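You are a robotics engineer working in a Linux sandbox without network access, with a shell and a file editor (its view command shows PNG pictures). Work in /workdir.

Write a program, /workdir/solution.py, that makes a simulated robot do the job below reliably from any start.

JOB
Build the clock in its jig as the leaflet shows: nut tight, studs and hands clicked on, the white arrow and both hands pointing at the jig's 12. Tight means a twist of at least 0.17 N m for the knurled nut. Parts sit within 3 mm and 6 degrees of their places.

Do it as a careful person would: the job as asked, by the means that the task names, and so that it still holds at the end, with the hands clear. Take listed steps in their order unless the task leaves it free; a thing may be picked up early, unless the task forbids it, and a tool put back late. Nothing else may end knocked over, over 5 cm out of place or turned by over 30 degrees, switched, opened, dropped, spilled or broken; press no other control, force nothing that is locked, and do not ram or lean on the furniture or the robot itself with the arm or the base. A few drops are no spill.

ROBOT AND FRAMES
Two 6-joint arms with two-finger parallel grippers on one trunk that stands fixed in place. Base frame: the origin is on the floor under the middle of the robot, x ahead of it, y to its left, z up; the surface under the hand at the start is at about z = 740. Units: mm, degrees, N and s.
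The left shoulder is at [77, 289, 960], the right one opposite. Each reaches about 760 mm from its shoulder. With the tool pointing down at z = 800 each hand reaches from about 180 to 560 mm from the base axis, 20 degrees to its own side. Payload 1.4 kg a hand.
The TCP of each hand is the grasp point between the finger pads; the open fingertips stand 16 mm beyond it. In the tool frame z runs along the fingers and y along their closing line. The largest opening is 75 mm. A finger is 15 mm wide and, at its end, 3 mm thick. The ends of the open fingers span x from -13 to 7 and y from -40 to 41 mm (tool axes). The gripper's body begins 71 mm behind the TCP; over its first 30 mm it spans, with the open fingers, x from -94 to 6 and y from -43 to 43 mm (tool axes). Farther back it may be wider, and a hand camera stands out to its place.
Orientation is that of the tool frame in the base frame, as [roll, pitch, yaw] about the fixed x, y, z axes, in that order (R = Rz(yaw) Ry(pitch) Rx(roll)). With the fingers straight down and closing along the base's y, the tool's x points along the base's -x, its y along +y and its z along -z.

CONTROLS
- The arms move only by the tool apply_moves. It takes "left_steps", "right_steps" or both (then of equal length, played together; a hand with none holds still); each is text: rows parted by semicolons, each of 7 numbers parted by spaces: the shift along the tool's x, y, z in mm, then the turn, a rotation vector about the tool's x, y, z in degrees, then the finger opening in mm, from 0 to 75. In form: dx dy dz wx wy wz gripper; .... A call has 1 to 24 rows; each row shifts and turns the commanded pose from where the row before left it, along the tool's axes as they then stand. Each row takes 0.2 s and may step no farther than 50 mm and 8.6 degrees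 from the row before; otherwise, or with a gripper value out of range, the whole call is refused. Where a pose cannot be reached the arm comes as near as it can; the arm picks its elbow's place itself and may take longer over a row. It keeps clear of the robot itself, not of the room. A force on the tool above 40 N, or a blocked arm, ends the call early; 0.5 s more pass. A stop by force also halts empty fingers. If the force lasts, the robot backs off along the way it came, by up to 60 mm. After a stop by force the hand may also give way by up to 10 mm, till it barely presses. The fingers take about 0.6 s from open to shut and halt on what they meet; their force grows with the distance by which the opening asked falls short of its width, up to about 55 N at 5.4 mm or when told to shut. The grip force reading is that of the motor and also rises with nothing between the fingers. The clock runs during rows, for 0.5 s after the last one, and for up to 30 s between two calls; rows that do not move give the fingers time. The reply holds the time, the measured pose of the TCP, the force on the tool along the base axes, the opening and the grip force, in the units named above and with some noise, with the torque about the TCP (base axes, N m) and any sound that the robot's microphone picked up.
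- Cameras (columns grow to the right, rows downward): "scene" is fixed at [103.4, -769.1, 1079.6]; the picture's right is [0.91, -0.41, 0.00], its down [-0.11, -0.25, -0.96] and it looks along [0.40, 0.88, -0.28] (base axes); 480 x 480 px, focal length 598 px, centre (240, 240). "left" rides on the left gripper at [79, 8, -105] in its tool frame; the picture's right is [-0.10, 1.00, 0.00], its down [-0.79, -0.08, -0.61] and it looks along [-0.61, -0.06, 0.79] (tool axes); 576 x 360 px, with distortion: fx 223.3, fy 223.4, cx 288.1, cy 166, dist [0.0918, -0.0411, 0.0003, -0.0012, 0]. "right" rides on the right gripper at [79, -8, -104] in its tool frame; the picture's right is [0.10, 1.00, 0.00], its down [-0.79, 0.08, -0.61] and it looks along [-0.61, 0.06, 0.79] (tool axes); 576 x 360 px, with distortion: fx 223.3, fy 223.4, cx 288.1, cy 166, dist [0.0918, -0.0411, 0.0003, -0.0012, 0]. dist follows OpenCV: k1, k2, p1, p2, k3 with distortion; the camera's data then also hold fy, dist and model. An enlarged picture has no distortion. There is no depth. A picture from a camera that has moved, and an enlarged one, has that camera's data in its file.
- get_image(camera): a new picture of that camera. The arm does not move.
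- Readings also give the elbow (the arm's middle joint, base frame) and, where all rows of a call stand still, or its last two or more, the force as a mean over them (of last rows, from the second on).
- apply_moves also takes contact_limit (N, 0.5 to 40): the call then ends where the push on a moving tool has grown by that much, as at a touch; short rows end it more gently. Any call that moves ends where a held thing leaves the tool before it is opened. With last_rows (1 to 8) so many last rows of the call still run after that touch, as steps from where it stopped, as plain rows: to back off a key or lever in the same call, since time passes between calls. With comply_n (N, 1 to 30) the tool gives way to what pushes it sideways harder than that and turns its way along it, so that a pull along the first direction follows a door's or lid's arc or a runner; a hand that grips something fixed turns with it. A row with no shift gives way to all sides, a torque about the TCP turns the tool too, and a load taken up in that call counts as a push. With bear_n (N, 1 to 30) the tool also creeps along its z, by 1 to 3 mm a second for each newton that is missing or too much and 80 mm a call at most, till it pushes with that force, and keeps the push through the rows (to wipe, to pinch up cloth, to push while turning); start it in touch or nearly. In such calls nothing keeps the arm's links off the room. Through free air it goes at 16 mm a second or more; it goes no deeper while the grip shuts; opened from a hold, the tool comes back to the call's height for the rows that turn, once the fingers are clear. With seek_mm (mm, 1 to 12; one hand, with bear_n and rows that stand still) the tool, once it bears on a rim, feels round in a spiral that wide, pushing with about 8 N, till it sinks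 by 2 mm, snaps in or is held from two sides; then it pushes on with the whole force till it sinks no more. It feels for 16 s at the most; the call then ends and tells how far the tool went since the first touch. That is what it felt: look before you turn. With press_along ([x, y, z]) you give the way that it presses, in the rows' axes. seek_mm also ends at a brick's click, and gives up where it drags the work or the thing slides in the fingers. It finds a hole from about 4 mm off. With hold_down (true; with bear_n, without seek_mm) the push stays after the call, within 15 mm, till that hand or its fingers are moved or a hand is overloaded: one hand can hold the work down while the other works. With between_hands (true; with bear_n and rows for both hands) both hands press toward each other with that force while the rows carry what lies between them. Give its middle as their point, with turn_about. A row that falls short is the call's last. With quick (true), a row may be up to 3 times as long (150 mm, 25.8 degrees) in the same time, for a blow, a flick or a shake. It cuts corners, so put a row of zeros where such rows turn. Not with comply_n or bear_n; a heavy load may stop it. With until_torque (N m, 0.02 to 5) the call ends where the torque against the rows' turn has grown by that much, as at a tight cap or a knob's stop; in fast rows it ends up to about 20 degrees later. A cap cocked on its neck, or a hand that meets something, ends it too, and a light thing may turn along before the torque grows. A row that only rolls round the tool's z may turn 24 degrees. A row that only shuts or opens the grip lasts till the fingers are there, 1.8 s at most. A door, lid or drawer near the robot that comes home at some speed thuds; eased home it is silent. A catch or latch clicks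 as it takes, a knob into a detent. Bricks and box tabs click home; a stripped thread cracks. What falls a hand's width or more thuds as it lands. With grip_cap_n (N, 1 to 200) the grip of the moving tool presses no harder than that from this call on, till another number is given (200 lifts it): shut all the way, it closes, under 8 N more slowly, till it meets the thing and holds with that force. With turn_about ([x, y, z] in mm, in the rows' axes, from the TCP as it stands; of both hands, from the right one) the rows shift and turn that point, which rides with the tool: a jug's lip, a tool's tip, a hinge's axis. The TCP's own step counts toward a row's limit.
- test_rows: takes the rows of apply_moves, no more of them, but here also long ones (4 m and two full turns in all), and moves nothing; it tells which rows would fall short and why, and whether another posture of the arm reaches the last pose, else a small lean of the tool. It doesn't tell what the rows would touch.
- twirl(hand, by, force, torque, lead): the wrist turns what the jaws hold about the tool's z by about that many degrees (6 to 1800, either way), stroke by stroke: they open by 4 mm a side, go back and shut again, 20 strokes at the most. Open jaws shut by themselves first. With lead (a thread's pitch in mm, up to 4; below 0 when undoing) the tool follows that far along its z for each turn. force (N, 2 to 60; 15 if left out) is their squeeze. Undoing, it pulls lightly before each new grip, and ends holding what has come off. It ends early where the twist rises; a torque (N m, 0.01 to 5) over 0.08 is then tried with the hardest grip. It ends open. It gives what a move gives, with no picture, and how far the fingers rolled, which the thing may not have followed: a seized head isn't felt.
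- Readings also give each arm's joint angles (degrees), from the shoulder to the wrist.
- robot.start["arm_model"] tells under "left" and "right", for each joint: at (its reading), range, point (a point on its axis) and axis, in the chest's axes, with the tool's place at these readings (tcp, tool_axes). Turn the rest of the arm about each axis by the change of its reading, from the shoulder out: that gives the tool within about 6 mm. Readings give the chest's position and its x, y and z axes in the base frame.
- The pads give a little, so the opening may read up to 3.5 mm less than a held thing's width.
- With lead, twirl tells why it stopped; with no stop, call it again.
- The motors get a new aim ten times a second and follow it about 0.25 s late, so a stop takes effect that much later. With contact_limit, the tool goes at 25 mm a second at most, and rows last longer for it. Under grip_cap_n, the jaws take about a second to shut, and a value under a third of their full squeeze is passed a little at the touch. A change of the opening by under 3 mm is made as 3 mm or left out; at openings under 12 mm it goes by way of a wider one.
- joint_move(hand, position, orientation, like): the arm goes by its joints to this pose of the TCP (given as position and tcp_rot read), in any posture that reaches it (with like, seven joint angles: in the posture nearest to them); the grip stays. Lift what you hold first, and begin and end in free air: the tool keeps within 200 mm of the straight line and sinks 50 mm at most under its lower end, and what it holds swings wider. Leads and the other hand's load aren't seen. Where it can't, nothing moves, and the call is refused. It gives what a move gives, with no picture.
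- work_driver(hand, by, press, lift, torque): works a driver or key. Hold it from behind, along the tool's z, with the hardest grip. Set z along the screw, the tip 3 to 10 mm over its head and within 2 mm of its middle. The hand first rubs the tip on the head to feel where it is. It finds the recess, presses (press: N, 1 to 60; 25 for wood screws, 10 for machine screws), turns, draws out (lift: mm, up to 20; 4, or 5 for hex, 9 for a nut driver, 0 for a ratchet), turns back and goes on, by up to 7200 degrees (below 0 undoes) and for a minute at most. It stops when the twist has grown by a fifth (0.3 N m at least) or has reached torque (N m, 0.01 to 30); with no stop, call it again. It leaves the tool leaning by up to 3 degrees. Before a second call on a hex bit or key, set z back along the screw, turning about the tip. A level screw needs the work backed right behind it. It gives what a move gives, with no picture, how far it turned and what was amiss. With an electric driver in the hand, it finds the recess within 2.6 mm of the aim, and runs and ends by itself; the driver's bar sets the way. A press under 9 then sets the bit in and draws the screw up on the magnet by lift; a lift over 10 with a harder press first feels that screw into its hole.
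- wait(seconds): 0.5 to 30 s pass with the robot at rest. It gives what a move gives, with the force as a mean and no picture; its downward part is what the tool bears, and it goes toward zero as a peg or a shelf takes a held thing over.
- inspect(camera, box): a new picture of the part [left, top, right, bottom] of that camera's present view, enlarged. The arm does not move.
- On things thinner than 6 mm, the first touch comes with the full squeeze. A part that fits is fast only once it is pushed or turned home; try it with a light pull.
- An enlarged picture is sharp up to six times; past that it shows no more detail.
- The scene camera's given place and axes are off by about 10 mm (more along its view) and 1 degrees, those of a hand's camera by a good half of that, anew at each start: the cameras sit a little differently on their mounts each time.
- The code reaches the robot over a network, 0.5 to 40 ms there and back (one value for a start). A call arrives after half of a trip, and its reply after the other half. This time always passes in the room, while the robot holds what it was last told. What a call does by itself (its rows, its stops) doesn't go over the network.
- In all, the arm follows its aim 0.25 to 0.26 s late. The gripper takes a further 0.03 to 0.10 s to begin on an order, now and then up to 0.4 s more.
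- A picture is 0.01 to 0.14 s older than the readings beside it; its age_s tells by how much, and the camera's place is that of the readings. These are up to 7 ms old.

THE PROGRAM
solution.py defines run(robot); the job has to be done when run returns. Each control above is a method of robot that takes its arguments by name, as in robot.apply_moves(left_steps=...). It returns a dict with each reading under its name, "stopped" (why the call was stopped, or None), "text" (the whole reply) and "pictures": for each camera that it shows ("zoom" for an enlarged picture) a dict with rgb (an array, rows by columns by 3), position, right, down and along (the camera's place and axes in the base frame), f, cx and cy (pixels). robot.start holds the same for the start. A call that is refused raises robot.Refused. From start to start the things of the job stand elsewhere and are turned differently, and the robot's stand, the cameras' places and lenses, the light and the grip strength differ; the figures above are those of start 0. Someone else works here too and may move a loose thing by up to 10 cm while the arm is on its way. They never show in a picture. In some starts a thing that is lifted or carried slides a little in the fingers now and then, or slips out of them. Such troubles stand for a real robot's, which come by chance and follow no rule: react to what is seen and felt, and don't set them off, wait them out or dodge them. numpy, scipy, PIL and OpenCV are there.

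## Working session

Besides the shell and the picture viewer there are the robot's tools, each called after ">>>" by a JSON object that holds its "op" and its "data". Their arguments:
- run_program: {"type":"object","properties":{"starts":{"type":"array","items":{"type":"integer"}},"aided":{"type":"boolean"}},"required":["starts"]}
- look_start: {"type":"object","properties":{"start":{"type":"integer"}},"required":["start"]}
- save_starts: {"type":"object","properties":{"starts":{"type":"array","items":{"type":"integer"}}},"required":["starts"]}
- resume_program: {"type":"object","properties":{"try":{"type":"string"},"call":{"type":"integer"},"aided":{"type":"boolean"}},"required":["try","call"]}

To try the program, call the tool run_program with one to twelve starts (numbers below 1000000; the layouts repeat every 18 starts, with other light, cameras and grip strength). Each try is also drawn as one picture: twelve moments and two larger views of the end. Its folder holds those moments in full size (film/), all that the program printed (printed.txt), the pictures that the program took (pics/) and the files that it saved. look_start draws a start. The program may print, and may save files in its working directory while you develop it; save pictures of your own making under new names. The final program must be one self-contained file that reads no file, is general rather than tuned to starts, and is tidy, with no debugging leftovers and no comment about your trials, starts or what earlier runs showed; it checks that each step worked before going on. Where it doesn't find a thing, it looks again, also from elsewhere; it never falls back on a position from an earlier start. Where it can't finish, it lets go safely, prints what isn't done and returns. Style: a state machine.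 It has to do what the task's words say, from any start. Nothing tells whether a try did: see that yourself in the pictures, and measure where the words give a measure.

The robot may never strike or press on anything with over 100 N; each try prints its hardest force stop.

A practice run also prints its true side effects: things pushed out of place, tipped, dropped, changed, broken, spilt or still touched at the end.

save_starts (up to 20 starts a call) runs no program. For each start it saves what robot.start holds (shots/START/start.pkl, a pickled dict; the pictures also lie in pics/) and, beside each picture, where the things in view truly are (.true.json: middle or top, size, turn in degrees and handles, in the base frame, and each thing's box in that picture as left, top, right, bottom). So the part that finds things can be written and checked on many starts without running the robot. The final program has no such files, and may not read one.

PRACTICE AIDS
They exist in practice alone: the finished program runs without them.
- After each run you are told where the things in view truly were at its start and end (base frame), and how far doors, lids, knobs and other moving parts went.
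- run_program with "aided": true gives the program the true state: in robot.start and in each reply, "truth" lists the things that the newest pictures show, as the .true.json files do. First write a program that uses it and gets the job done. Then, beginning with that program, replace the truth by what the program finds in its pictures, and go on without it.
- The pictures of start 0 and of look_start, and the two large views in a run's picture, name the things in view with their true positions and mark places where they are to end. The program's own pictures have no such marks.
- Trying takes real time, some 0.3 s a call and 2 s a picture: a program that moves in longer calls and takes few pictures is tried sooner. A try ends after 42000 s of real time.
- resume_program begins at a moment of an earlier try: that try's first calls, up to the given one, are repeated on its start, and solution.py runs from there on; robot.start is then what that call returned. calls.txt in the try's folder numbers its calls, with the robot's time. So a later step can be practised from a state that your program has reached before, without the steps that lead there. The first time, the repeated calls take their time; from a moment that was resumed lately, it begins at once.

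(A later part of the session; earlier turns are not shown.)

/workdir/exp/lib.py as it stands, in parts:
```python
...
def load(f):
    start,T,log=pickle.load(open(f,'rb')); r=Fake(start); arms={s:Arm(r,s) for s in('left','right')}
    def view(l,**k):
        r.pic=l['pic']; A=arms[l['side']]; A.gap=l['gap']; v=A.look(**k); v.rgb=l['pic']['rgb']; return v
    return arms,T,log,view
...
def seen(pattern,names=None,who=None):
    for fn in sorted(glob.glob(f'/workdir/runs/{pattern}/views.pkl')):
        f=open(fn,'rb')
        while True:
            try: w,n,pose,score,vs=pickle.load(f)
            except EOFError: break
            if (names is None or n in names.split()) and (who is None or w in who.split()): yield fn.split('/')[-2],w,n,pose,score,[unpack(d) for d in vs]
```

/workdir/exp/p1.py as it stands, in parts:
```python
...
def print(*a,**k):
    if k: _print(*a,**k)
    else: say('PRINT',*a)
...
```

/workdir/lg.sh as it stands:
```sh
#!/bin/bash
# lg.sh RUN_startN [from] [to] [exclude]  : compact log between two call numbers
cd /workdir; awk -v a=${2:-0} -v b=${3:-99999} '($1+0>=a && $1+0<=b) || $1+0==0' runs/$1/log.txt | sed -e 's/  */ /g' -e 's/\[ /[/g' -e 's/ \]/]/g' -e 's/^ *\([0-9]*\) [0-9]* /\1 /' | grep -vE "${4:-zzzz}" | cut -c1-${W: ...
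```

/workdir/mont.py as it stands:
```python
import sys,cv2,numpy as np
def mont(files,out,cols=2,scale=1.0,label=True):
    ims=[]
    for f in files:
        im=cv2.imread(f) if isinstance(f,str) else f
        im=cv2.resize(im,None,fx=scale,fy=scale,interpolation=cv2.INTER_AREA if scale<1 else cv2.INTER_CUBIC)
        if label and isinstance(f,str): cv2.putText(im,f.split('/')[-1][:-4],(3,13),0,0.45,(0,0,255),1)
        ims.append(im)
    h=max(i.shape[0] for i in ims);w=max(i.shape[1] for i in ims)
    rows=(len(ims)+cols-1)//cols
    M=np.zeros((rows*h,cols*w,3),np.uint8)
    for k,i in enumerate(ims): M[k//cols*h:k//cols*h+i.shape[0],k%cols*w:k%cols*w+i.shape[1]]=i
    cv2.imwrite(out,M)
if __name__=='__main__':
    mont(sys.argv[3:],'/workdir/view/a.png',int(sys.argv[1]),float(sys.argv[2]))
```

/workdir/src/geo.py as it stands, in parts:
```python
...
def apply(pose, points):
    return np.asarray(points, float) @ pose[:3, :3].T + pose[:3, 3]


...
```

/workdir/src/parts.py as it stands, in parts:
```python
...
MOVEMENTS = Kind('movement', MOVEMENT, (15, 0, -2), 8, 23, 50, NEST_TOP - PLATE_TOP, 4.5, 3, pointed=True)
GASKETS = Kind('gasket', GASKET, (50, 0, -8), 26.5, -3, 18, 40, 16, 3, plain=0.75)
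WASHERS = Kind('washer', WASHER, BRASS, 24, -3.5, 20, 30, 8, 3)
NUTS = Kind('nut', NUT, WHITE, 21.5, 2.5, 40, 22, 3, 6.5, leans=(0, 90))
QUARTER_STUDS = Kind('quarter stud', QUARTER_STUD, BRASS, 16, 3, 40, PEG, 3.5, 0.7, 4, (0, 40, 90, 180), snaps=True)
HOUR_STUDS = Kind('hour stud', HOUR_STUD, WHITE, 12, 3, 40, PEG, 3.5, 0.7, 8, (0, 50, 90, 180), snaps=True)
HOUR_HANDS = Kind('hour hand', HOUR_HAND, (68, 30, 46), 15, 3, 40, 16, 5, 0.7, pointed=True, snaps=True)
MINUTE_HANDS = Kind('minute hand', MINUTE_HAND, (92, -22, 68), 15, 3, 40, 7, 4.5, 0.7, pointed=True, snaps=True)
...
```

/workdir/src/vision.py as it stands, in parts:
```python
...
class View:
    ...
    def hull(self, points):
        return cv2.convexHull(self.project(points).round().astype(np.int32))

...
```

```bash
cd /workdir && cat src/cell.py; cat exp/o.py
```

```text
# ---------------------------------------------------------------- the table and what stands on it

CARRY = TABLE + 105         # above everything that stands on the table

Landmark = collections.namedtuple('Landmark', 'shape height yaws')
LANDMARKS = {
    'tray': Landmark(TRAY, 0, range(-44, 45, 4)),
    'jig': Landmark(JIG, 0, range(0, 360, 6)),
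    'face': Landmark(FACE, STAND_TOP, range(0, 30, 5)),
    'stand': Landmark(STAND, 0, range(-90, 90, 4)),
    'leaflet': Landmark(LEAFLET, 0, range(-24, 25, 3)),
}


class Displaced(Trouble):
    """A big thing is not where it was last seen."""


class Thing:
    """Something on the table, where it was last seen, and what is mounted on it."""

    def __init__(self, name, shape, pose):
        self.name, self.shape, self.pose, self.mounted = name, shape, pose, []
        self.score = 1.0        # how well it was made out

    def move(self, pose):
        for thing in self.mounted:
            thing.move(pose @ inverse(self.pose) @ thing.pose)
        self.pose = pose

    def distance(self, points):
        return self.shape.distance(apply(inverse(self.pose), points))

    def studs(self):
        return [thing for thing in self.mounted if thing.shape in (QUARTER_STUD, HOUR_STUD)]

    def figure(self):
        """Its shape together with the studs on it, as they hide its holes."""
        studs = [(round(stud.shape.corners[0, 0]), *at(inverse(self.pose) @ stud.pose)[:2].round(1))
                 for stud in self.studs()]
        return studded_face(*studs) if studs else self.shape


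class Cell:
    """Both arms and the things between which they move."""

    def __init__(self, robot):
        self.left, self.right = self.arms = [Arm(robot, side) for side in ('left', 'right')]
        self.calibration = Calibration(self.arms)
        self.things = []
        self.tray = self.jig = self.face = self.stand = self.leaflet = None

    def snaps(self):
        return sum(arm.snaps for arm in self.arms)

    def nearer(self, point):
        return self.left if point[1] > 20 else self.right

    def support(self, points):
        """The height of the top on which a loose part would lie at each point."""
        heights = np.full(len(points), TABLE)
        for thing in (self.tray, self.jig, self.face, self.stand, *self.jig.mounted):
            local = apply(inverse(thing.pose), points)
            for solid in (solid for solid in thing.shape.solids if solid not in SHAFT):
                local[:, 2] = top = solid.corners[-1, 2]
                heights = np.maximum(heights, (solid.distance(local) < 0.01) * (thing.pose[2, 3] + top))
        return heights

    def clearance(self, shape, pose, but=()):
        """The least distance between this shape and anything else."""
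        points = apply(pose, shape.cloud)
        least = points[:, 2].min() - TABLE
        for thing in self.things:
            near = np.linalg.norm(points - apply(thing.pose, thing.shape.middle), axis=1) < thing.shape.radius + 30
            if near.any() and thing not in but:
                inside = shape.distance(apply(inverse(pose) @ thing.pose, thing.shape.cloud)).min()
                least = min(least, min(inside, thing.distance(points[near]).min()) - 15 * (thing is self.leaflet))
        return least

    def clear(self, arm, joints, gap, margin, but=()):
        """Whether the arm at these joints has that much room round the gripper."""
        return (arm.trunk_room(joints, gap) > 7 and arm.outward * joints[0] > -72
                and self.clearance(gripper(round(gap)), arm.pose(joints), [*but, arm.load]) >= margin
                and self.clearance(WRIST, arm.true_foot() @ links(joints + arm.errors[:6])[3]) >= 12)

    def free(self, arm, pose, gap, margin, but=()):
        joints = arm.solve(pose)
        return room(joints) >= 0 and self.clear(arm, joints, gap, margin, but)

    def take_to(self, arm, pose, floor=CARRY):
        for tuck in (0, 0.3, 0.6, 1):
            path = arm.way(pose, floor, tuck)
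            if all(self.clear(arm, joints, arm.gap, 8) for joints in path[1:-2]):
                break
        arm.travel(self.lowered(arm, path) if arm.load else path)

    def lowered(self, arm, path):
        """The path brought down near what lies below it, so that a part that slips out does not fall far."""
        held, poses = inverse(arm.pose()) @ arm.load.pose, [arm.pose(joints) for joints in path]

        def roomy(pose):
            return self.free(arm, pose, arm.gap, 30) and self.clearance(arm.load.shape, pose @ held, [arm.load]) >= 25

        drops = np.array([10 * len(list(itertools.takewhile(roomy, (raised(pose, -d) for d in range(10, 121, 10)))))
                          for pose in poses])
        drops = np.min([drops, np.roll(drops, 1), np.roll(drops, -1)], axis=0)
        return path[:1] + [arm.solve(raised(pose, -drop)) for pose, drop in zip(poses, drops)][1:-2] + path[-2:]

    def park(self, arm):
        rest = shift(230, 470 * arm.outward, 990) @ pointing(45 * arm.outward, 0)
        if np.linalg.norm(at(arm.pose()) - at(rest)) > 60:
            self.take_to(arm, rest, CARRY + 20)

    def go(self, arm, pose, floor=CARRY):
        """Takes this arm to the pose, once the other one is out of its way."""
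        self.park(self.right if arm is self.left else self.left)
        self.take_to(arm, pose, floor)

    def viewpoint(self, arm, point, distance, turn=0, tilt=0, roll=0):
        """A pose in which the camera faces the point, as nearly as it can from the given side."""
        straight, nearer = bearing(point - at(arm.foot)), np.array([[max(point[0] - 80, 148), *point[1:]]])
        ranges = range(-120, 121, 15), range(-55, 51, 5), range((distance - 210) // 40 * -40, 241, 40)
        changes = sorted(itertools.product(*ranges), key=lambda by: abs(by[0]) / 2 + abs(by[1]) + max(by[2] / 4, -by[2]))
        for more_turn, more_tilt, farther in changes:
            axes = pointing(straight + turn + more_turn, tilt + more_tilt) @ rx(roll)
            pose = shift(*point) @ axes @ shift(*(np.array([0.4, 0, -0.92]) * (distance + farther) - at(arm.mount)))
            if (pose[2, 3] > CARRY and room(arm.solve_roughly(pose)) > 0
                    and not TRUNK.hides(nearer, at(pose @ arm.mount)).any() and self.free(arm, pose, OPEN, 20)):
                return pose
        raise Trouble(f'the {arm.side} camera has no view of {np.round(point)}')

    def face_toward(self, arm, point, *side):
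        arm.opening = OPEN
        self.go(arm, self.viewpoint(arm, point, *side))

    def look(self, arm, shape, pose, margin, but=None):
        """A picture of this shape's place that knows which other things stand in front of it."""
        view = arm.look(apply(pose, shape.middle), 2 * (shape.radius + margin))
        others = [thing for thing in self.things if not but or thing not in (but, *but.studs())]
        for thing in others + [Thing('trunk', TRUNK, shift(8))]:
            local = inverse(thing.pose)
            points, eye = apply(local @ pose, shape.cloud), apply(local, at(view.eye))
            view.screens += [(solid, thing.pose) for solid in thing.shape.solids if solid.hides(points, eye, 0.6).any()]
        return view

    def refit(self, arm, thing, radius=8, yaws=(0,)):
        """Where a big thing stands as this arm sees it now, which cancels what is left of its errors."""
        if thing.shape is MOVEMENT:     # it has little play in its nest, whose edges look much like its own
            place = inverse(self.jig.pose) @ thing.pose
            guess = self.refit(arm, self.jig) @ place
            view = self.look(arm, MOVEMENT, guess, 10, thing)
            return locate(view, MOVEMENT, [guess], 3, [1, 1, 0.1, 0.05, 0.05, 2]).pose
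        for _ in range(2):
            view = self.look(arm, thing.shape, thing.pose, radius - 0.1 * thing.shape.radius, thing)
            match = locate(view, thing.figure(), [thing.pose @ rz(yaw) for yaw in yaws], radius, [4, 4, 3, 1, 1, 2], 2)
            if match.score > 0.42 and match.seen > 0.2:
                thing.move(level(match.pose, thing.pose[2, 3]))
                return match.pose
        raise Displaced(f'the {thing.name} is not where it was')


# ---------------------------------------------------------------- survey

def sight_fingers(cell, arm):
    """Finds how the camera sits on its mount from a picture of the open fingers."""
    arm.opening = OPEN
    for x, y in ((330, 330), (380, 150), (300, 430)):
        cell.go(arm, shift(x, y * arm.outward, CARRY + 50) @ pointing(0, 0))
        view = arm.look(apply(arm.pose(), [7, 0, 0]), 85, masked=False)
        guesses = [shift(*view.eye[:3, 2] * depth) @ view.tool for depth in range(-27, 28, 3)]
        match = locate(view, OPEN_FINGERS, guesses, 20, ERROR_SPREAD[6:12], slide=view.eye)
        if match.score > 0.7:
            return cell.calibration.add(view, None, match)
    raise Trouble(f'the {arm.side} camera does not make out its fingers')


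def discover(cell, arm, name, near, but=None):
    """Looks over the table, from one place after another, till the landmark shows."""
    shape, height, yaws = LANDMARKS[name]
    wide = shape in (LEAFLET, STAND)
    spread = [20, 20, 3, 0.5, 0.5, 5] if wide else [20, 20, 15, 4, 4, 5]
    for x, y, turn in ((0, 0, 0), (-60, -130, 20), (-60, 130, -20), (90, 0, 50), (0, -300, 0), (0, 300, 0)):
        spot = shift(near[0] + x, near[1] + y, TABLE + height)
        cell.face_toward(arm, at(spot), 430, turn, 20 * (shape is LEAFLET))
        view = cell.look(arm, shape, spot, 1000, but)
        match = locate(view, shape, [spot @ rz(yaw) for yaw in yaws], 200, spread, 10)
        view = cell.look(arm, shape, match.pose, 10, but)
        match = best_of(fit(view, shape, match.pose @ rz(yaw), spread, (12, 10, 8, 6, 4, 3, 2, 2))
                        for yaw in range(0, 360, 90 if shape is JIG else 360))
        if match.score > (0.45 if shape is LEAFLET else 0.55) and match.seen > (0.28 if wide or but else 0.6):
            return view, match
    raise Trouble(f'the {name} is nowhere to be seen')


def add_landmark(cell, arm, name, near):
    view, match = discover(cell, arm, name, near)
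    thing = Thing(name, LANDMARKS[name].shape, level(match.pose, TABLE + LANDMARKS[name].height))
    cell.things.append(thing)
    if thing.shape not in (LEAFLET, STAND):
        cell.calibration.add(view, thing, match)
    return thing


def sight(cell, arm, thing, *sides):
    """More pictures of a landmark, to calibrate the arm by; each side is distance, turn, tilt and roll."""
    for side in sides:
        middle = apply(thing.pose, thing.shape.middle / 2)
        cell.face_toward(arm, middle, *side)
        view = arm.look(middle, 250)
        match = locate(view, thing.shape, [thing.pose @ rz(yaw) for yaw in (0, -4, -2, 2, 4)], 45, [10, 10, 10, 3, 3, 3])
        match = fit(view, thing.shape, match.pose, [10, 10, 10, 3, 3, 3])
        if match.score > 0.55 and match.seen > 0.5:
            cell.calibration.add(view, thing, match)


def survey(cell):
    """Finds the landmarks, working outward from the jig, and calibrates both arms on them."""
    left, right = cell.arms
    cell.things, cell.calibration = [], Calibration(cell.arms)
    for arm in cell.arms:
        arm.anchor()
    sight_fingers(cell, left)
    cell.jig = add_landmark(cell, left, 'jig', at(left.foot) + [440, -110, 0])
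    sight(cell, left, cell.jig, (330, 40, 10))
    cell.face = add_landmark(cell, left, 'face', at(cell.jig.pose) + [-40, 320, 0])
    cell.leaflet = add_landmark(cell, left, 'leaflet', at(cell.jig.pose) + [200, 0, 0])
    sight(cell, left, cell.face, (230, 80, 0, 10), (280, -30, -15, -10), (220, -70, 25))
    sight(cell, left, cell.jig, (230, -90, 5, 10), (220, -20, 30, -10), (300, 10, -15), (230, 90, 15))
    cell.tray = add_landmark(cell, left, 'tray', at(cell.jig.pose) + [-100, -280, 0])
    sight(cell, left, cell.tray, (240, 60, 10), (240, -50, 20))
    cell.stand = add_landmark(cell, left, 'stand', at(cell.face.pose))
    sight_fingers(cell, right)
    view, match = discover(cell, right, 'tray', at(cell.tray.pose), cell.tray)
    cell.calibration.add(view, cell.tray, match)
    sight(cell, right, cell.tray, (300, 50, 10), (230, 100, 5, 10), (260, 20, -20, -10), (220, -30, 25), (230, -95, 10))
    sight(cell, right, cell.jig, (260, -40, 20), (260, 40, 20))
    for arm in cell.arms:
        if cell.calibration.agreeing(arm) < 6:
            raise Trouble(f'the pictures of the {arm.side} camera do not agree')
import sys,glob,cv2,numpy as np
# o.py RUN_startK COLS call...   saved overlays -> view/a.png
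ims=[cv2.resize(cv2.imread(sorted(glob.glob('/workdir/runs/%s/o/%04d*'%(sys.argv[1],int(c))))[-1]),(576,360)) for c in sys.argv[3:]]; n=int(sys.argv[2])
ims+=[ims[0]*0]*(-len(ims)%n); cv2.imwrite('/workdir/view/a.png',np.vstack([np.hstack(ims[i:i+n]) for i in range(0,len(ims),n)]))
```

```bash
cd /workdir && grep -n "def tint" -A14 src/vision.py; grep -n "class View" -A32 src/vision.py | head -60; python3 - <<'E'
import cv2,numpy as np,glob
ims=[]
for c in (1205,1208,1218,1215,1201):
    ps=glob.glob(f'/workdir/runs/081_start111/pics/{c}_*.png')
    if ps:
        im=cv2.imread(ps[0]); ims.append(cv2.resize(im,(576,360)))
        lab=cv2.cvtColor(im.astype('f4')/255,cv2.COLOR_BGR2Lab); h,w=lab.shape[:2]
        print(c,np.median(lab[h//2-15:h//2+15,w//2-15:w//2+15].reshape(-1,3),0))
ims+=[ims[0]*0]*(-len(ims)%2)
cv2.imwrite('view/a.png',np.vstack([np.hstack(ims[i:i+2]) for i in range(0,len(ims),2)]))
E
```

```text
40:    def tint(self, points):
41-        """The middling colour between these points."""
42-        inside = cv2.fillConvexPoly(np.zeros_like(self.clear), self.hull(points), 1) & self.clear
43-        return np.median(self.lab[inside > 0], axis=0) if inside.any() else np.zeros(3)
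44-
45-    def depth(self, points):
46-        return (points - at(self.eye)) @ self.eye[:3, 2]
47-
48-    def scale(self, point):
49-        """Pixels for each mm at this point."""
50-        return self.focal / max(self.depth(point), 10)
51-
52-    def project(self, points):
53-        local = (points - at(self.eye)) @ self.eye[:3, :3]
54-        return local[..., :2] / np.maximum(local[..., 2:], 1) * self.focal + self.centre
12:class View:
13-    """An enlarged picture of a hand camera, with the place that it was taken from."""
14-
15-    BINS = 8
16-
17-    def __init__(self, arm, picture):
18-        self.arm, self.joints = arm, arm.joints
19-        self.eye, self.tool = arm.camera(), arm.pose()
20-        self.focal, self.centre = picture['f'], np.array([picture['cx'], picture['cy']]) - 0.5
21-        lab = cv2.cvtColor(picture['rgb'].astype(np.float32) / 255, cv2.COLOR_RGB2Lab)
22-        self.lab = cv2.GaussianBlur(lab, (0, 0), 0.9)
23-        self.size = np.array(lab.shape[1::-1])
24-        steps = self.lab[::4, 2::4] - self.lab[::4, :-2:4]
25-        self.grain = 1.0 + 1.5 * np.median(np.linalg.norm(steps, axis=2))
26-        self.clear = np.pad(np.ones(self.size[::-1] - 6, np.uint8), 3)
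27-        self.screens = []       # solids, each with its pose, that may stand in front of what is sought
28-
29-    def cover(self, shape, pose, margin):
30-        """Marks the pixels that this shape hides."""
31-        for solid in shape.solids:
32-            corners = apply(pose, solid.corners)
33-            if self.depth(corners).min() > 15:
34-                cv2.fillConvexPoly(self.clear, self.hull(corners), 0)
35-                cv2.polylines(self.clear, [self.hull(corners)], True, 0, 2 * round(margin) + 1)
36-
37-    def hull(self, points):
38-        return cv2.convexHull(self.project(points).round().astype(np.int32))
39-
40-    def tint(self, points):
41-        """The middling colour between these points."""
42-        inside = cv2.fillConvexPoly(np.zeros_like(self.clear), self.hull(points), 1) & self.clear
43-        return np.median(self.lab[inside > 0], axis=0) if inside.any() else np.zeros(3)
44-
1218 [99.383545  -1.28125    6.0078125]
```

View /workdir/view/a.png

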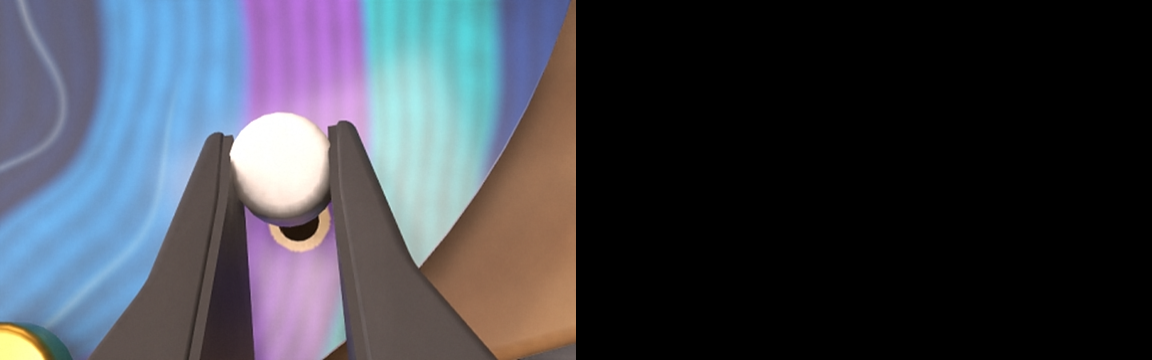

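```bash
cd /workdir && python3 exp/o.py 081_start111 2 1205 1208 1218 1214; python3 - <<'E'
import cv2,numpy as np,glob
for c in (1205,1208,1218):
    im=cv2.imread(sorted(glob.glob('/workdir/runs/081_start111/o/%04d*'%c))[-1])
    lab=cv2.cvtColor(im.astype('f4')/255,cv2.COLOR_BGR2Lab); h,w=lab.shape[:2]
    print(c,np.median(lab[h//2-15:h//2+15,w//2-15:w//2+15].reshape(-1,3),0))
E
grep -n "def pack" -A16 src/dev.py; grep -n "def unpack" -A16 src/dev.py exp/*.py | head -40
```

```text
1205 [99.468994  0.        1.1875  ]
1208 [82.18994    8.0859375 16.5      ]
1218 [99.6582  0.      0.    ]
74:def pack(v): return dict(call=v.call,eye=v.eye,tool=v.tool,focal=v.focal,centre=v.centre,side=v.arm.side,joints=v.joints,gap=v.arm.gap,clear=cv2.imencode('.png',v.clear)[1],rgb=cv2.imencode('.jpg',v.rgb,[cv2.IMWRITE_JPEG_QUALITY,97,cv2.IMWRITE_JPEG_SAMPLING_FACTOR,cv2.IMWRITE_JPEG_SAMPLING_FACTOR_444])[1])
exp/lib.py:29:def unpack(d):
exp/lib.py-30-    rgb=cv2.imdecode(d['rgb'],1); v=View(_A(d),dict(rgb=rgb,f=d['focal'],cx=d['centre'][0]+.5,cy=d['centre'][1]+.5)); v.rgb=rgb; v.clear=cv2.imdecode(d['clear'],0); v.call=d['call']; return v
exp/lib.py-31-def seen(pattern,names=None,who=None):
exp/lib.py-32-    for fn in sorted(glob.glob(f'/workdir/runs/{pattern}/views.pkl')):
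exp/lib.py-33-        f=open(fn,'rb')
exp/lib.py-34-        while True:
exp/lib.py-35-            try: w,n,pose,score,vs=pickle.load(f)
exp/lib.py-36-            except EOFError: break
exp/lib.py-37-            if (names is None or n in names.split()) and (who is None or w in who.split()): yield fn.split('/')[-2],w,n,pose,score,[unpack(d) for d in vs]
--
exp/lib3.py:9:def unpack(d):
exp/lib3.py-10-    rgb=cv2.imdecode(d['rgb'],1); v=View(FakeArm(d),dict(rgb=rgb,f=d['focal'],cx=d['centre'][0]+.5,cy=d['centre'][1]+.5)); v.clear=cv2.imdecode(d['clear'],0); v.rgb=rgb; v.call=d['call']; return v
exp/lib3.py-11-def seen(run):
exp/lib3.py-12-    out={}
exp/lib3.py-13-    with open('/workdir/runs/%s/views.pkl'%run,'rb') as f:
exp/lib3.py-14-        while True:
exp/lib3.py-15-            try: who,n,pose,score,vs=pickle.load(f)
exp/lib3.py-16-            except EOFError: return out
exp/lib3.py-17-            out[vs[0]['call']]=(who,n,pose,score,vs[0])
exp/lib3.py-18-def draw(v,items,text=''):
exp/lib3.py-19-    im=v.rgb[:,:,::-1].copy()
exp/lib3.py-20-    for (sh,T),col in zip(items,itertools.cycle([(255,0,255),(0,0,255),(0,255,0)])):
exp/lib3.py-21-        im[v.index(v.project(v.outline(sh,T)[0]))]=col
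exp/lib3.py-22-    cv2.putText(im,'%d %s'%(v.call,text),(4,350),0,.55,(0,0,255),1); return im
exp/lib3.py-23-def crop(v,sh,T,text='',half=70,k=3):
exp/lib3.py-24-    c=v.project(apply(T,sh.middle)); half=int(sh.radius*1.3*v.scale(at(T))); k=150/half
exp/lib3.py-25-    M=np.array([[k,0,150-k*c[0]],[0,k,150-k*c[1]]]); im=cv2.warpAffine(v.rgb[:,:,::-1].copy(),M,(300,300),flags=cv2.INTER_CUBIC)
```

View /workdir/view/a.png

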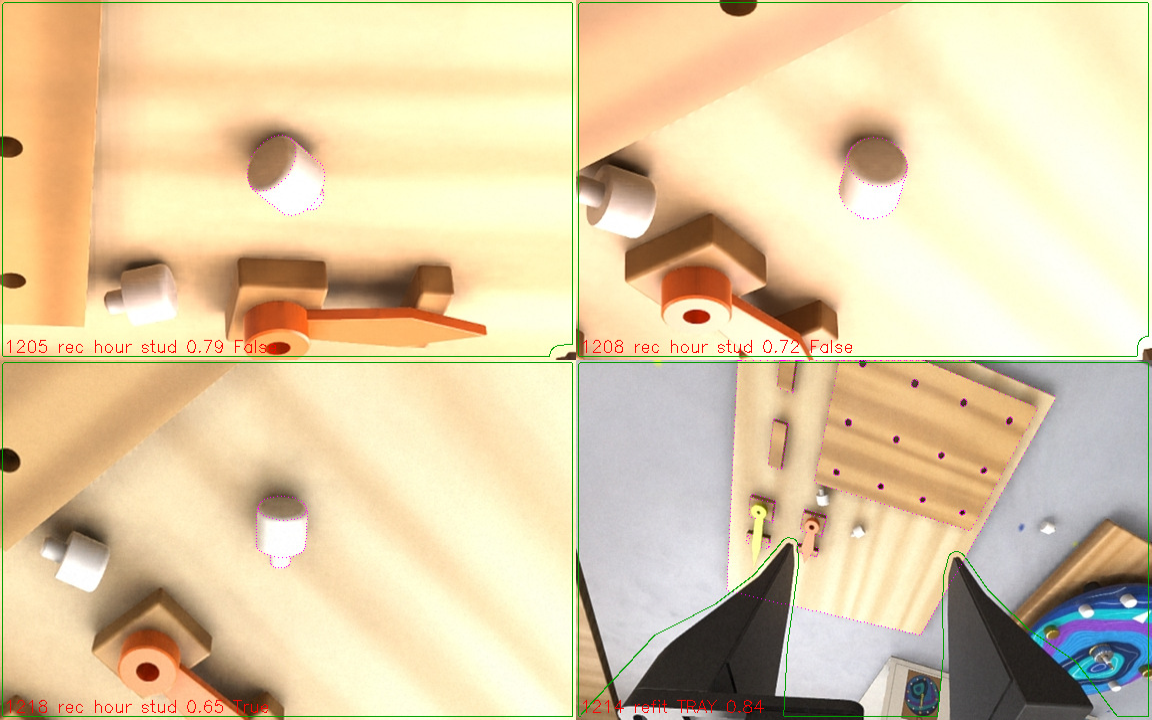

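```bash
cd /workdir && sed -n 1,28p exp/lib.py | cut -c1-200; cat > exp/tint.py <<'E'
exec(open('/workdir/exp/lib.py').read())
import collections
K={'HOUR_STUD':HOUR_STUDS,'NUT':NUTS,'QUARTER_STUD':QUARTER_STUDS,'WASHER':WASHERS,'GASKET':GASKETS,'MOVEMENT':MOVEMENTS,'HOUR_HAND':HOUR_HANDS,'MINUTE_HAND':MINUTE_HANDS}
rows=[]
for run,w,n,pose,score,vs in seen(sys.argv[1],' '.join(K),'recognise'):
    v=vs[0]; k=K[n]
    inside=cv2.fillConvexPoly(np.zeros_like(v.clear),v.hull(apply(pose,k.body)),1)&v.clear
    if not inside.any(): continue
    px=v.lab[inside>0]; m=np.median(px,0); b=np.median(px[px[:,0]>=m[0]],0)
    rows.append((run,v.call,n,score,*m,*b))
pickle.dump(rows,open('/tmp/tint_%s.pkl'%sys.argv[2],'wb'))
E
nproc; for r in 068 070 072 073 081; do python3 exp/tint.py "${r}_*" $r & done; wait; python3 - <<'E'
import pickle,glob,numpy as np
rows=[r for f in glob.glob('/tmp/tint_*.pkl') for r in pickle.load(open(f,'rb'))]
for n in sorted(set(r[2] for r in rows)):
    a=np.array([r[3:] for r in rows if r[2]==n and r[3]>0.6])
    q=[0,1,5,50,95,99,100]
    print(n,len(a))
    for t,o in(('median',1),('bright',4)):
        print('  ',t,'L',np.percentile(a[:,o],q).round(),'C',np.percentile(np.hypot(a[:,o+1],a[:,o+2]),q).round(),'h',np.percentile(np.degrees(np.arctan2(a[:,o+2],a[:,o+1])),q).round())
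E
```

```text
import sys,pickle,glob,time,os
os.environ['OMP_NUM_THREADS']=os.environ['OPENBLAS_NUM_THREADS']='1'
sys.path.insert(0,'/workdir')
from mont import mont
for part in open('/workdir/src/ORDER').read().split(): exec(compile(open(f'/workdir/src/{part}.py').read(),f'/workdir/src/{part}.py','exec'))
np.set_printoptions(precision=2,suppress=True,linewidth=200)
class Fake:
    def __init__(s,start): s.start=start
    def inspect(s,**k): return {'pictures':{'zoom':s.pic}}
def load(f):
    start,T,log=pickle.load(open(f,'rb')); r=Fake(start); arms={s:Arm(r,s) for s in('left','right')}
    def view(l,**k):
        r.pic=l['pic']; A=arms[l['side']]; A.gap=l['gap']; v=A.look(**k); v.rgb=l['pic']['rgb']; return v
    return arms,T,log,view
def draw(v,items,up=1,gamma=1,text=''):
    rgb=v.rgb if hasattr(v,'rgb') else cv2.cvtColor(v.lab,cv2.COLOR_Lab2RGB)*255
    im=(255*(rgb[:,:,::-1]/255)**gamma).astype(np.uint8); im[cv2.Canny(v.clear*255,1,2)>0]=(0,160,0)
    im=cv2.resize(im,None,fx=up,fy=up,interpolation=cv2.INTER_CUBIC)
    for (sh,T),col in zip(items,itertools.cycle([(255,0,255)])):
        for u in v.project(v.outline(sh,T)[0]):
            x,y=np.round((u+.5)*up-.5).astype(int)
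            if 0<=x<im.shape[1] and 0<=y<im.shape[0]: im[y,x]=col
    cv2.putText(im,text,(4,16),0,.55,(0,0,255),1)
    return im
class _A:
    def __init__(s,d): s.d=d; s.joints=d['joints']; s.side=d['side']; s.gap=d['gap']
    def camera(s): return s.d['eye']
    def pose(s): return s.d['tool']
2
GASKET 125
   median L [30. 31. 35. 49. 67. 74. 76.] C [ 0.  1.  1.  5. 11. 11. 12.] h [-137. -120. -109.  -83.   12.   71.   90.]
   bright L [31. 32. 36. 50. 67. 74. 77.] C [ 0.  1.  1.  5. 11. 11. 12.] h [-140. -122. -111.  -85.   14.   72.  100.]
HOUR_HAND 129
   median L [42. 44. 47. 62. 75. 81. 82.] C [21. 28. 36. 49. 59. 61. 62.] h [47. 49. 50. 54. 66. 71. 73.]
   bright L [47. 48. 54. 69. 80. 86. 89.] C [20. 25. 36. 52. 66. 69. 72.] h [48. 48. 50. 55. 69. 73. 80.]
HOUR_STUD 1214
   median L [ 40.  47.  60.  80.  99. 100. 100.] C [ 0.  0.  0.  4. 22. 24. 26.] h [-180. -177. -149.   69.  124.  178.  180.]
   bright L [ 57.  65.  72.  94. 100. 100. 100.] C [ 0.  0.  0.  2.  7. 10. 15.] h [-180. -180. -166.   70.  179.  180.  180.]
MINUTE_HAND 123
   median L [55. 58. 65. 85. 96. 97. 97.] C [33. 40. 47. 65. 79. 81. 86.] h [ 96.  99. 102. 105. 110. 113. 119.]
   bright L [58. 65. 71. 90. 97. 98. 98.] C [32. 42. 49. 71. 85. 90. 91.] h [101. 102. 102. 106. 111. 113. 119.]
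MOVEMENT 119
   median L [15. 16. 17. 27. 44. 58. 61.] C [0. 0. 0. 3. 7. 8. 8.] h [-167. -162. -118.  -80.   47.   73.  130.]
   bright L [17. 19. 20. 32. 53. 64. 65.] C [ 0.  0.  1.  3.  8.  9. 10.] h [-160. -158. -120.  -84.   50.   91.  119.]
NUT 105
   median L [44. 47. 53. 70. 93. 98. 99.] C [ 0.  0.  0.  2.  7.  9. 10.] h [-168. -161. -126.   56.  152.  177.  178.]
   bright L [ 49.  53.  58.  84. 100. 100. 100.] C [ 0.  0.  0.  2. 10. 12. 15.] h [-180. -180. -175.  -80.  134.  178.  180.]
QUARTER_STUD 442
   median L [29. 34. 40. 63. 92. 98. 98.] C [25. 27. 31. 45. 57. 80. 89.] h [ 75.  77.  81.  87.  98. 104. 110.]
   bright L [ 40.  45.  50.  75.  98.  99. 100.] C [ 5. 14. 35. 52. 62. 82. 92.] h [ 76.  79.  83.  89. 106. 110. 127.]
WASHER 131
   median L [33. 40. 49. 82. 98. 98. 98.] C [ 8. 24. 32. 51. 61. 63. 64.] h [ 79.  80.  83.  91. 107. 109. 112.]
   bright L [35. 41. 50. 85. 98. 99. 99.] C [ 7. 19. 31. 52. 62. 64. 66.] h [ 80.  81.  83.  92. 108. 113. 116.]
```

```bash
cd /workdir && W=210 ./lg.sh 081_start121 1150 1200 "see |checkpoint"; echo ....; W=210 ./lg.sh 081_start121 1280 1335 "see |checkpoint|stir|settle"; echo; W=210 ./lg.sh 081_start103 1205 1240 "see |checkpoint"
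```

```text
1150 settle press [0 0 -7] l [-1.4 1.1 -1.9] F [-0.1 -0.1 6.5] gap 10.4
1151 settle press [0 0 -11] l [-1.2 1.5 -2.7] F [3. 0.6 9.] gap 10.4
1152 >> apply_moves heard: snap
1152 settle press [0 0 -15] l [-1.1 2.3 -4.6] F [2.5 1.6 12.8] gap 10.4
1155 opening 26 l [471.1 260.7 807.] F [-0.54 -0.23 0.04] gap 26.4
1156 plan True hour stud [180.1 -144.6 744.7] y104 l90 r@[180. -145. 745.] h14 t-15 > r@[365. -75. 755.] h30 t-10 > l@[365. -75. 755.] h-60 t50 > l@[499. 218. 788.] h86 t-40 face
1156 plan hour stud [180.1 -144.6 744.7] y104 l90 r@[180. -145. 745.] h14 t-15 > r@[365. -75. 755.] h30 t-10 > l@[365. -75. 755.] h-60 t50 > l@[499. 218. 788.] h86 t-40 face
1162 recognise hour stud True 0.63/0.50/1.00 [181.4 -144.6 743.8] y-77 l90.0
1162 plan True hour stud [181.4 -144.6 743.8] y104 l90 r@[181. -145. 744.] h4 t-15 > r@[365. -75. 755.] h20 t-10 > l@[365. -75. 755.] h-60 t50 > l@[499. 218. 788.] h86 t-40 face
1162 plan hour stud [181.4 -144.6 743.8] y104 l90 r@[181. -145. 744.] h4 t-15 > r@[365. -75. 755.] h20 t-10 > l@[365. -75. 755.] h-60 t50 > l@[499. 218. 788.] h86 t-40 face
1162 LEG hour stud l90 r@[181. -145. 744.] h4 t-15 > r@[365. -75. 755.] h20 t-10 
1163 opening 26 r [178.1 -165.2 910.1] F [0.11 0.04 0.06] gap 27.0
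1167 reach r [-0.5 -0.1 -0.1] F [-1.2 0.5 -1.] gap 27.0
1169 >> apply_moves stopped in row 16 (right hand): the force on the tool passed its limit at 40 N (the readings are from after the stop); the commanded pose is now the measured one
1170 PRINT Trying again: the right arm was stopped: stopped in row 16 (right hand): the force on the tool passed its limit at 40 N (the readings are from after the stop); the commanded pose is now the measured 
1172 opening 26 r [195.3 -138.1 767.7] F [-0.02 -0.05 0.] gap 27.0
1173 plan True hour stud [180.9 -144.6 743.8] y104 l90 r@[181. -145. 744.] h14 t-10 > r@[365. -75. 755.] h30 t-10 > l@[365. -75. 755.] h-60 t50 > l@[499. 218. 788.] h86 t-40 face
1173 plan hour stud [180.9 -144.6 743.8] y104 l90 r@[181. -145. 744.] h14 t-10 > r@[365. -75. 755.] h30 t-10 > l@[365. -75. 755.] h-60 t50 > l@[499. 218. 788.] h86 t-40 face
1176 recognise hour stud True 0.73/0.68/1.00 [180.5 -145.5 744.6] y-76 l90.0
1176 plan True hour stud [180.5 -145.5 744.6] y105 l90 r@[180. -146. 745.] h15 t-10 > r@[365. -75. 755.] h30 t-10 > l@[365. -75. 755.] h-60 t50 > l@[499. 218. 788.] h86 t-40 face
1176 plan hour stud [180.5 -145.5 744.6] y105 l90 r@[180. -146. 745.] h15 t-10 > r@[365. -75. 755.] h30 t-10 > l@[365. -75. 755.] h-60 t50 > l@[499. 218. 788.] h86 t-40 face
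1176 LEG hour stud l90 r@[180. -146. 745.] h15 t-10 > r@[365. -75. 755.] h30 t-10 
1177 opening 26 r [210.2 -106.3 863.2] F [-0.17 -0.33 0.12] gap 25.6
1180 reach r [-0.6 -0.4 -0.6] F [-0.3 -0.4 -0.3] gap 25.6
1183 PRINT Trying again: something is in the way of the right hand.
1185 opening 26 r [200.7 -132.8 774.7] F [-0.25 -0.38 1.5] gap 25.6
1186 plan True hour stud [180.5 -145.5 744.6] y105 l90 r@[180. -146. 745.] h15 t-10 > r@[365. -75. 755.] h30 t-10 > l@[365. -75. 755.] h-60 t50 > l@[499. 218. 788.] h86 t-40 face
1186 plan hour stud [180.5 -145.5 744.6] y105 l90 r@[180. -146. 745.] h15 t-10 > r@[365. -75. 755.] h30 t-10 > l@[365. -75. 755.] h-60 t50 > l@[499. 218. 788.] h86 t-40 face
1189 recognise hour stud True 0.73/0.62/1.00 [180.4 -145.4 746.] y113 l90.0
1189 plan hour stud [180.4 -145.4 746.] y104 l90 r@[180. -145. 746.] h-6 t-10 > r@[365. -75. 755.] h10 t-10 > l@[365. -75. 755.] h-60 t50 > l@[499. 218. 788.] h86 t-40 face
1189 LEG hour stud l90 r@[180. -145. 746.] h-6 t-10 > r@[365. -75. 755.] h10 t-10 
1190 opening 26 r [217.6 -113.7 864.1] F [0.19 0.2 -0.05] gap 25.6
1193 reach r [-0.8 -0.2 -0.6] F [-1.1 0.2 -0.5] gap 25.6
1196 PRINT Trying again: something is in the way of the right hand.
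1198 opening 26 r [203.1 -139.6 774.9] F [1.34 -0.2 2.17] gap 25.6
1199 plan hour stud [180.4 -145.4 746.] y104 l90 r@[180. -145. 746.] h-6 t-10 > r@[365. -75. 755.] h10 t-10 > l@[365. -75. 755.] h-60 t50 > l@[499. 218. 788.] h86 t-40 face
....
1280 opening 26 r [202.5 -140.1 774.9] F [0.26 -0.83 2.28] gap 26.8
1281 plan hour stud [180.5 -145.4 746.] y104 l90 r@[181. -145. 746.] h-6 t-10 > r@[365. -75. 755.] h10 t-10 > l@[365. -75. 755.] h-60 t50 > l@[499. 218. 788.] h86 t-40 face
1285 recognise hour stud True 0.66/0.54/1.00 [181.6 -145.4 745.9] y-77 l90.0
1285 plan True hour stud [181.6 -145.4 745.9] y105 l90 r@[182. -145. 746.] h15 t-15 > r@[365. -75. 755.] h30 t-10 > l@[365. -75. 755.] h-60 t50 > l@[499. 218. 788.] h86 t-40 face
1285 plan hour stud [181.6 -145.4 745.9] y105 l90 r@[182. -145. 746.] h15 t-15 > r@[365. -75. 755.] h30 t-10 > l@[365. -75. 755.] h-60 t50 > l@[499. 218. 788.] h86 t-40 face
1285 LEG hour stud l90 r@[182. -145. 746.] h15 t-15 > r@[365. -75. 755.] h30 t-10 
1286 opening 26 r [177.8 -147.3 910.6] F [0.06 -0.01 -0.13] gap 25.6
1290 reach r [-1.6 -1.2 -0.4] F [0.6 -0.3 -0.3] gap 25.6
1293 PRINT Trying again: something is in the way of the right hand.
1295 opening 26 r [200.8 -132.4 775.3] F [-0.31 -0.49 1.2] gap 25.6
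1296 plan hour stud [180.5 -144.6 746.9] y105 l90 r@[180. -145. 747.] h15 t-10 > r@[365. -75. 755.] h30 t-10 > l@[365. -75. 755.] h-60 t50 > l@[499. 218. 788.] h86 t-40 face
1299 recognise hour stud True 0.73/0.59/1.00 [180.2 -145.1 745.4] y-87 l90.0
1299 plan hour stud [180.2 -145.1 745.4] y105 l90 l@[180. -145. 745.] h-5 t-10 > l@[365. -75. 755.] h40 t-10 > l@[365. -75. 755.] h-30 t50 > l@[499. 218. 788.] h86 t-40 face
1299 LEG hour stud l90 l@[180. -145. 745.] h-5 t-10 > l@[365. -75. 755.] h40 t-10 
1300 opening 26 l [236.1 471.1 988.8] F [-0.08 0.12 -0.03] gap 26.4
1306 reach l [-1. 0.6 -0.6] F [-1.4 2.8 0.4] gap 26.4
1308 reach l [0.5 -0. -1.1] F [0.3 0.6 0.2] gap 26.4
1310 LOWER 7.5 l [181.7 -138.7 760.3] F [-1. 1.4 0.5] gap 26.4
1311 opening 0 l [181.8 -138.2 760.1] F [-1.48 2.79 0.76] gap 15.6
1312 opening 0 l [181.8 -138.3 760.1] F [-0.59 1.74 0.91] gap 15.2
1316 held vs plan [0.5 3.1 -1.] [1.8 -0.6 0.1]
1317 reach l [0.8 1. -0.5] F [1.5 -1. -1.2] gap 15.2
1318 LOWER 5.6 l [0.3 -0.3 3.6] F [-2.9 3.3 2.9] gap 15.2
1320 opening 26 l [363.8 -72.8 768.8] F [2. -1.7 -0.05] gap 26.0
1321 plan hour stud [365.3 -76. 755.] y150 l90 l@[365. -76. 755.] h-30 t51 > l@[499. 218. 788.] h86 t-40 face
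1325 recognise hour stud True 0.70/0.63/1.00 [367. -73.1 755.] y-38 l90.5
1325 plan hour stud [367. -73.1 755.] y152 l90 l@[367. -73. 755.] h-28 t51 > l@[499. 218. 788.] h86 t-40 face
1325 LEG hour stud l91 l@[367. -73. 755.] h-28 t51 > l@[499. 218. 788.] h86 t-40 face
1326 opening 26 l [342.9 -59.5 876.4] F [-0.2 0.01 -0.28] gap 26.8
1329 reach l [-1.7 2.4 -4.] F [0.3 -0.4 -1.5] gap 26.8
1331 reach l [1.3 -0.2 1.7] F [0.8 0.5 -0.1] gap 26.8
1333 LOWER 3.3 l [352.5 -64.7 766.2] F [-0.1 1.4 2.3] gap 26.8
1334 opening 0 l [352.7 -65.9 766.3] F [-0.7 1.08 2.3] gap 11.0
1335 opening 0 l [352.7 -66. 766.2] F [-0.95 1.48 2.9] gap 10.4

1206 opening 26 l [494.6 135.9 809.] F [1.65 -0.49 -0.26] gap 26.2
1207 plan hour stud [181.1 -146. 745.7] y105 l90 r@[181. -146. 746.] h5 t-10 > r@[365. -75. 755.] h20 t-10 > l@[365. -75. 755.] h-60 t50 > l@[500. 222. 788.] h86 t-40 face
1212 recognise hour stud True 0.66/0.57/1.00 [181. -145.6 745.9] y-71 l90.0
1212 plan hour stud [181. -145.6 745.9] y104 l90 r@[181. -146. 746.] h4 t-10 > r@[365. -75. 755.] h20 t-10 > l@[365. -75. 755.] h-60 t50 > l@[500. 222. 788.] h86 t-40 face
1212 LEG hour stud l90 r@[181. -146. 746.] h4 t-10 > r@[365. -75. 755.] h20 t-10 
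1213 opening 26 r [219. -103.1 862.3] F [0.08 0.13 -0.1] gap 26.9
1216 reach r [-0.5 -0.6 -0.1] F [-1.2 -0.3 0.2] gap 26.9
1219 PRINT Trying again: something is in the way of the right hand.
1221 opening 26 r [192.3 -137.2 767.3] F [-0.32 -0.47 1.45] gap 26.9
1222 plan hour stud [181. -145.6 745.9] y104 l90 r@[181. -146. 746.] h-6 t-10 > r@[365. -75. 755.] h10 t-10 > l@[365. -75. 755.] h-60 t50 > l@[500. 222. 788.] h86 t-40 face
1225 recognise hour stud True 0.62/0.49/1.00 [180.5 -145.3 746.] y110 l90.0
1225 plan hour stud [180.5 -145.3 746.] y104 l90 r@[181. -145. 746.] h-6 t-10 > r@[365. -75. 755.] h10 t-10 > l@[365. -75. 755.] h-60 t50 > l@[500. 222. 788.] h86 t-40 face
1225 LEG hour stud l90 r@[181. -145. 746.] h-6 t-10 > r@[365. -75. 755.] h10 t-10 
1226 opening 26 r [217.4 -115. 865.3] F [0.29 0.23 -0.03] gap 25.5
1229 reach r [-0.6 -1.2 -0.2] F [-0.1 0.4 -0.6] gap 25.5
1231 reach r [-1.4 0.3 0.9] F [1. 0.2 -0.4] gap 25.5
1233 opening 0 r [180.3 -140.2 758.4] F [-0.3 -0.04 0.04] gap 15.7
1234 opening 0 r [180.2 -140.1 758.4] F [-0.69 -0.44 0.17] gap 15.4
1238 held vs plan [-0.5 2.8 -2.] [1.2 -0.4 -0.1]
1239 reach r [-0.7 -0.5 -1.4] F [0. -0.5 0.1] gap 15.4
1240 LOWER 3.9 r [0.8 0.6 1.9] F [-2.7 -0.6 3.] gap 15.4
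```

```bash
cd /workdir && sed -n 1,73p src/dev.py | cut -c1-220; ls runs/081_start121 | head -50 | tr '\n' ' '; grep -E "^ *(116[3-9]|117[0-2]|118[0-5]) " runs/081_start121/log.txt | cut -c1-200
```

```text
# ================================================================ DEV HARNESS (not part of the final program)
import os, pickle, sys, time, traceback
cv2.setNumThreads(1)
try:
    import ctypes, glob as _g
    for _l in _g.glob(os.path.dirname(np.__file__)+'/../numpy.libs/libscipy_openblas*'): ctypes.CDLL(_l).scipy_openblas_set_num_threads64_(1)
except Exception as e: print(e)
np.set_printoptions(precision=2, suppress=True, linewidth=200)
class Dev:
    calls=0; t=0; pics=0; f=None; robot=None; t0=time.time(); overlays=True
def say(*a):
    if Dev.f is None: Dev.f=open('log.txt','w',buffering=1)
    print('%4d %5.0f'%(Dev.calls,Dev.t),*[('%.2f'%x if isinstance(x,(float,np.floating)) else x) for x in a],file=Dev.f)
class Spy:
    def __init__(s,robot): s.r=robot; s.start=robot.start; s.Refused=robot.Refused; Dev.robot=s
    def __getattr__(s,name):
        def call(**k):
            Dev.calls+=1; r=getattr(s.r,name)(**k); Dev.t=r.get('t',Dev.t); Dev.last=r
            if name not in('inspect','get_image'):
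                extra=[l for l in r['text'].split('\n') if l.strip() and not l.startswith(('left_','right_','t:','chest')) and 'joints allow a turn' not in l and not l.startswith('stops so far')]
                if extra: say('   >>',name,' | '.join(extra)[:400])
            return r
        return call
def _names(): return {id(v):k for k,v in globals().items() if isinstance(v,Shape) or type(v).__name__=='Kind'}
def save(obj,tag=''):
    N=_names(); 
    class P(pickle.Pickler):
        def persistent_id(s,o):
            if o is Dev.robot: return 'robot'
            if isinstance(o,type) and globals().get(o.__name__) is o and o.__module__==Spy.__module__: return o.__name__
            return N.get(id(o))
    with open('ck_%d.pkl'%Dev.calls,'wb') as f: P(f).dump(obj)
    say('== checkpoint',tag,'real %.0f cpu %.0f'%(time.time()-Dev.t0,time.process_time()))
def restore(path):
    if not path.endswith('.pkl'):
        import glob
        st=Dev.robot.start; best=[]
        for lg in glob.glob(path+'*/log.txt'):
            for l in open(lg):
                if '== checkpoint' in l and abs(float(l.split()[1])-st['t'])<12:
                    f=os.path.dirname(lg)+'/ck_%s.pkl'%l.split()[0]; c=restore(f).cell
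                    best.append((sum(np.linalg.norm(at(a.as_read(a.joints))-st[a.side+'_position']) for a in c.arms),f))
        path=min(best)[1]; say('resuming',min(best))
    class U(pickle.Unpickler):
        def persistent_load(s,k): return Dev.robot if k=='robot' else globals()[k]
    if 'ck_' in path: Dev.calls=int(path.split('_')[-1][:-4])
    return U(open(path,'rb')).load()
_vinit=View.__init__
def _vi(s,arm,picture): _vinit(s,arm,picture); s.rgb=picture['rgb']; s.call=Dev.calls
View.__init__=_vi
def overlay(v,items,text='',name=''):
    im=v.rgb[:,:,::-1].copy(); im[cv2.Canny(v.clear*255,1,2)>0]=(0,160,0)
    for (sh,T),col in zip(items,itertools.cycle([(255,0,255),(0,0,255),(0,255,0)])):
        im[v.index(v.project(v.outline(sh,T)[0]))]=col
    cv2.putText(im,'%d %s'%(v.call,text),(4,350),0,.55,(0,0,255),1); os.makedirs('o',exist_ok=True)
    cv2.imwrite('o/%04d%s.jpg'%(v.call,name),im,[cv2.IMWRITE_JPEG_QUALITY,93,cv2.IMWRITE_JPEG_SAMPLING_FACTOR,cv2.IMWRITE_JPEG_SAMPLING_FACTOR_444])
_fit,_best=fit,best_of; _of={}
def fit(view,shape,*a,**k):
    m=_fit(view,shape,*a,**k); views=[view]
    if len(_of)>300: _of.pop(next(iter(_of)))
    _of[id(m.pose)]=(views,shape,m); return m
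def best_of(ms):
    m=_best(list(ms))
    if id(m.pose) in _of:
        views,shape,_=_of[id(m.pose)]; n=_names().get(id(shape),'?'); who=sys._getframe(1).f_code.co_name
        if who=='locate': who=sys._getframe(2).f_code.co_name
        say('   see',who,n,'%.2f/%.2f'%(m.score,m.seen),at(m.pose).round(1),'yaw %.1f lean %.1f'%(yaw_of(m.pose),lean_of(m.pose)))
        with open('views.pkl','ab') as f: pickle.dump((who,n,m.pose,m.score,[pack(v) for v in views]),f)
        if Dev.overlays: overlay(views[-1],[(shape,m.pose)],'%s %s %.2f'%(who,n,m.score),n)
    _of.clear(); return m

calls.txt ck_0.pkl ck_1084.pkl ck_1156.pkl ck_1366.pkl ck_1448.pkl ck_1506.pkl ck_1564.pkl ck_290.pkl ck_328.pkl ck_386.pkl ck_433.pkl ck_466.pkl ck_522.pkl ck_550.pkl ck_582.pkl ck_681.pkl ck_717.pkl ck_761.pkl ck_799.pkl ck_853.pkl ck_886.pkl ck_90.pkl ck_920.pkl ck_957.pkl ck_987.pkl film film.png log.txt o pics printed.txt solution.py views.pkl 1163  1818    opening 26 r [ 178.1 -165.2  910.1] F [0.11 0.04 0.06] gap 27.0
1167  1828    reach r [-0.5 -0.1 -0.1] F [-1.2  0.5 -1. ] gap 27.0
1168  1828    see look HOUR_STUD 0.75/0.56 [ 180.9 -144.6  743.8] yaw -37.6 lean 90.0
1169  1832    >> apply_moves stopped in row 16 (right hand): the force on the tool passed its limit at 40 N (the readings are from after the stop); the commanded pose is now the measured one
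1170  1833 PRINT Trying again: the right arm was stopped: stopped in row 16 (right hand): the force on the tool passed its limit at 40 N (the readings are from after the stop); the commanded pose is n
1172  1835    opening 26 r [ 195.3 -138.1  767.7] F [-0.02 -0.05  0.  ] gap 27.0
1180  1853    reach r [-0.6 -0.4 -0.6] F [-0.3 -0.4 -0.3] gap 25.6
1181  1853    see look HOUR_STUD 0.00/0.00 [ 180.5 -145.5  744.6] yaw -75.7 lean 90.0
1183  1859 PRINT Trying again: something is in the way of the right hand.
1185  1861    opening 26 r [ 200.7 -132.8  774.7] F [-0.25 -0.38  1.5 ] gap 25.6
```

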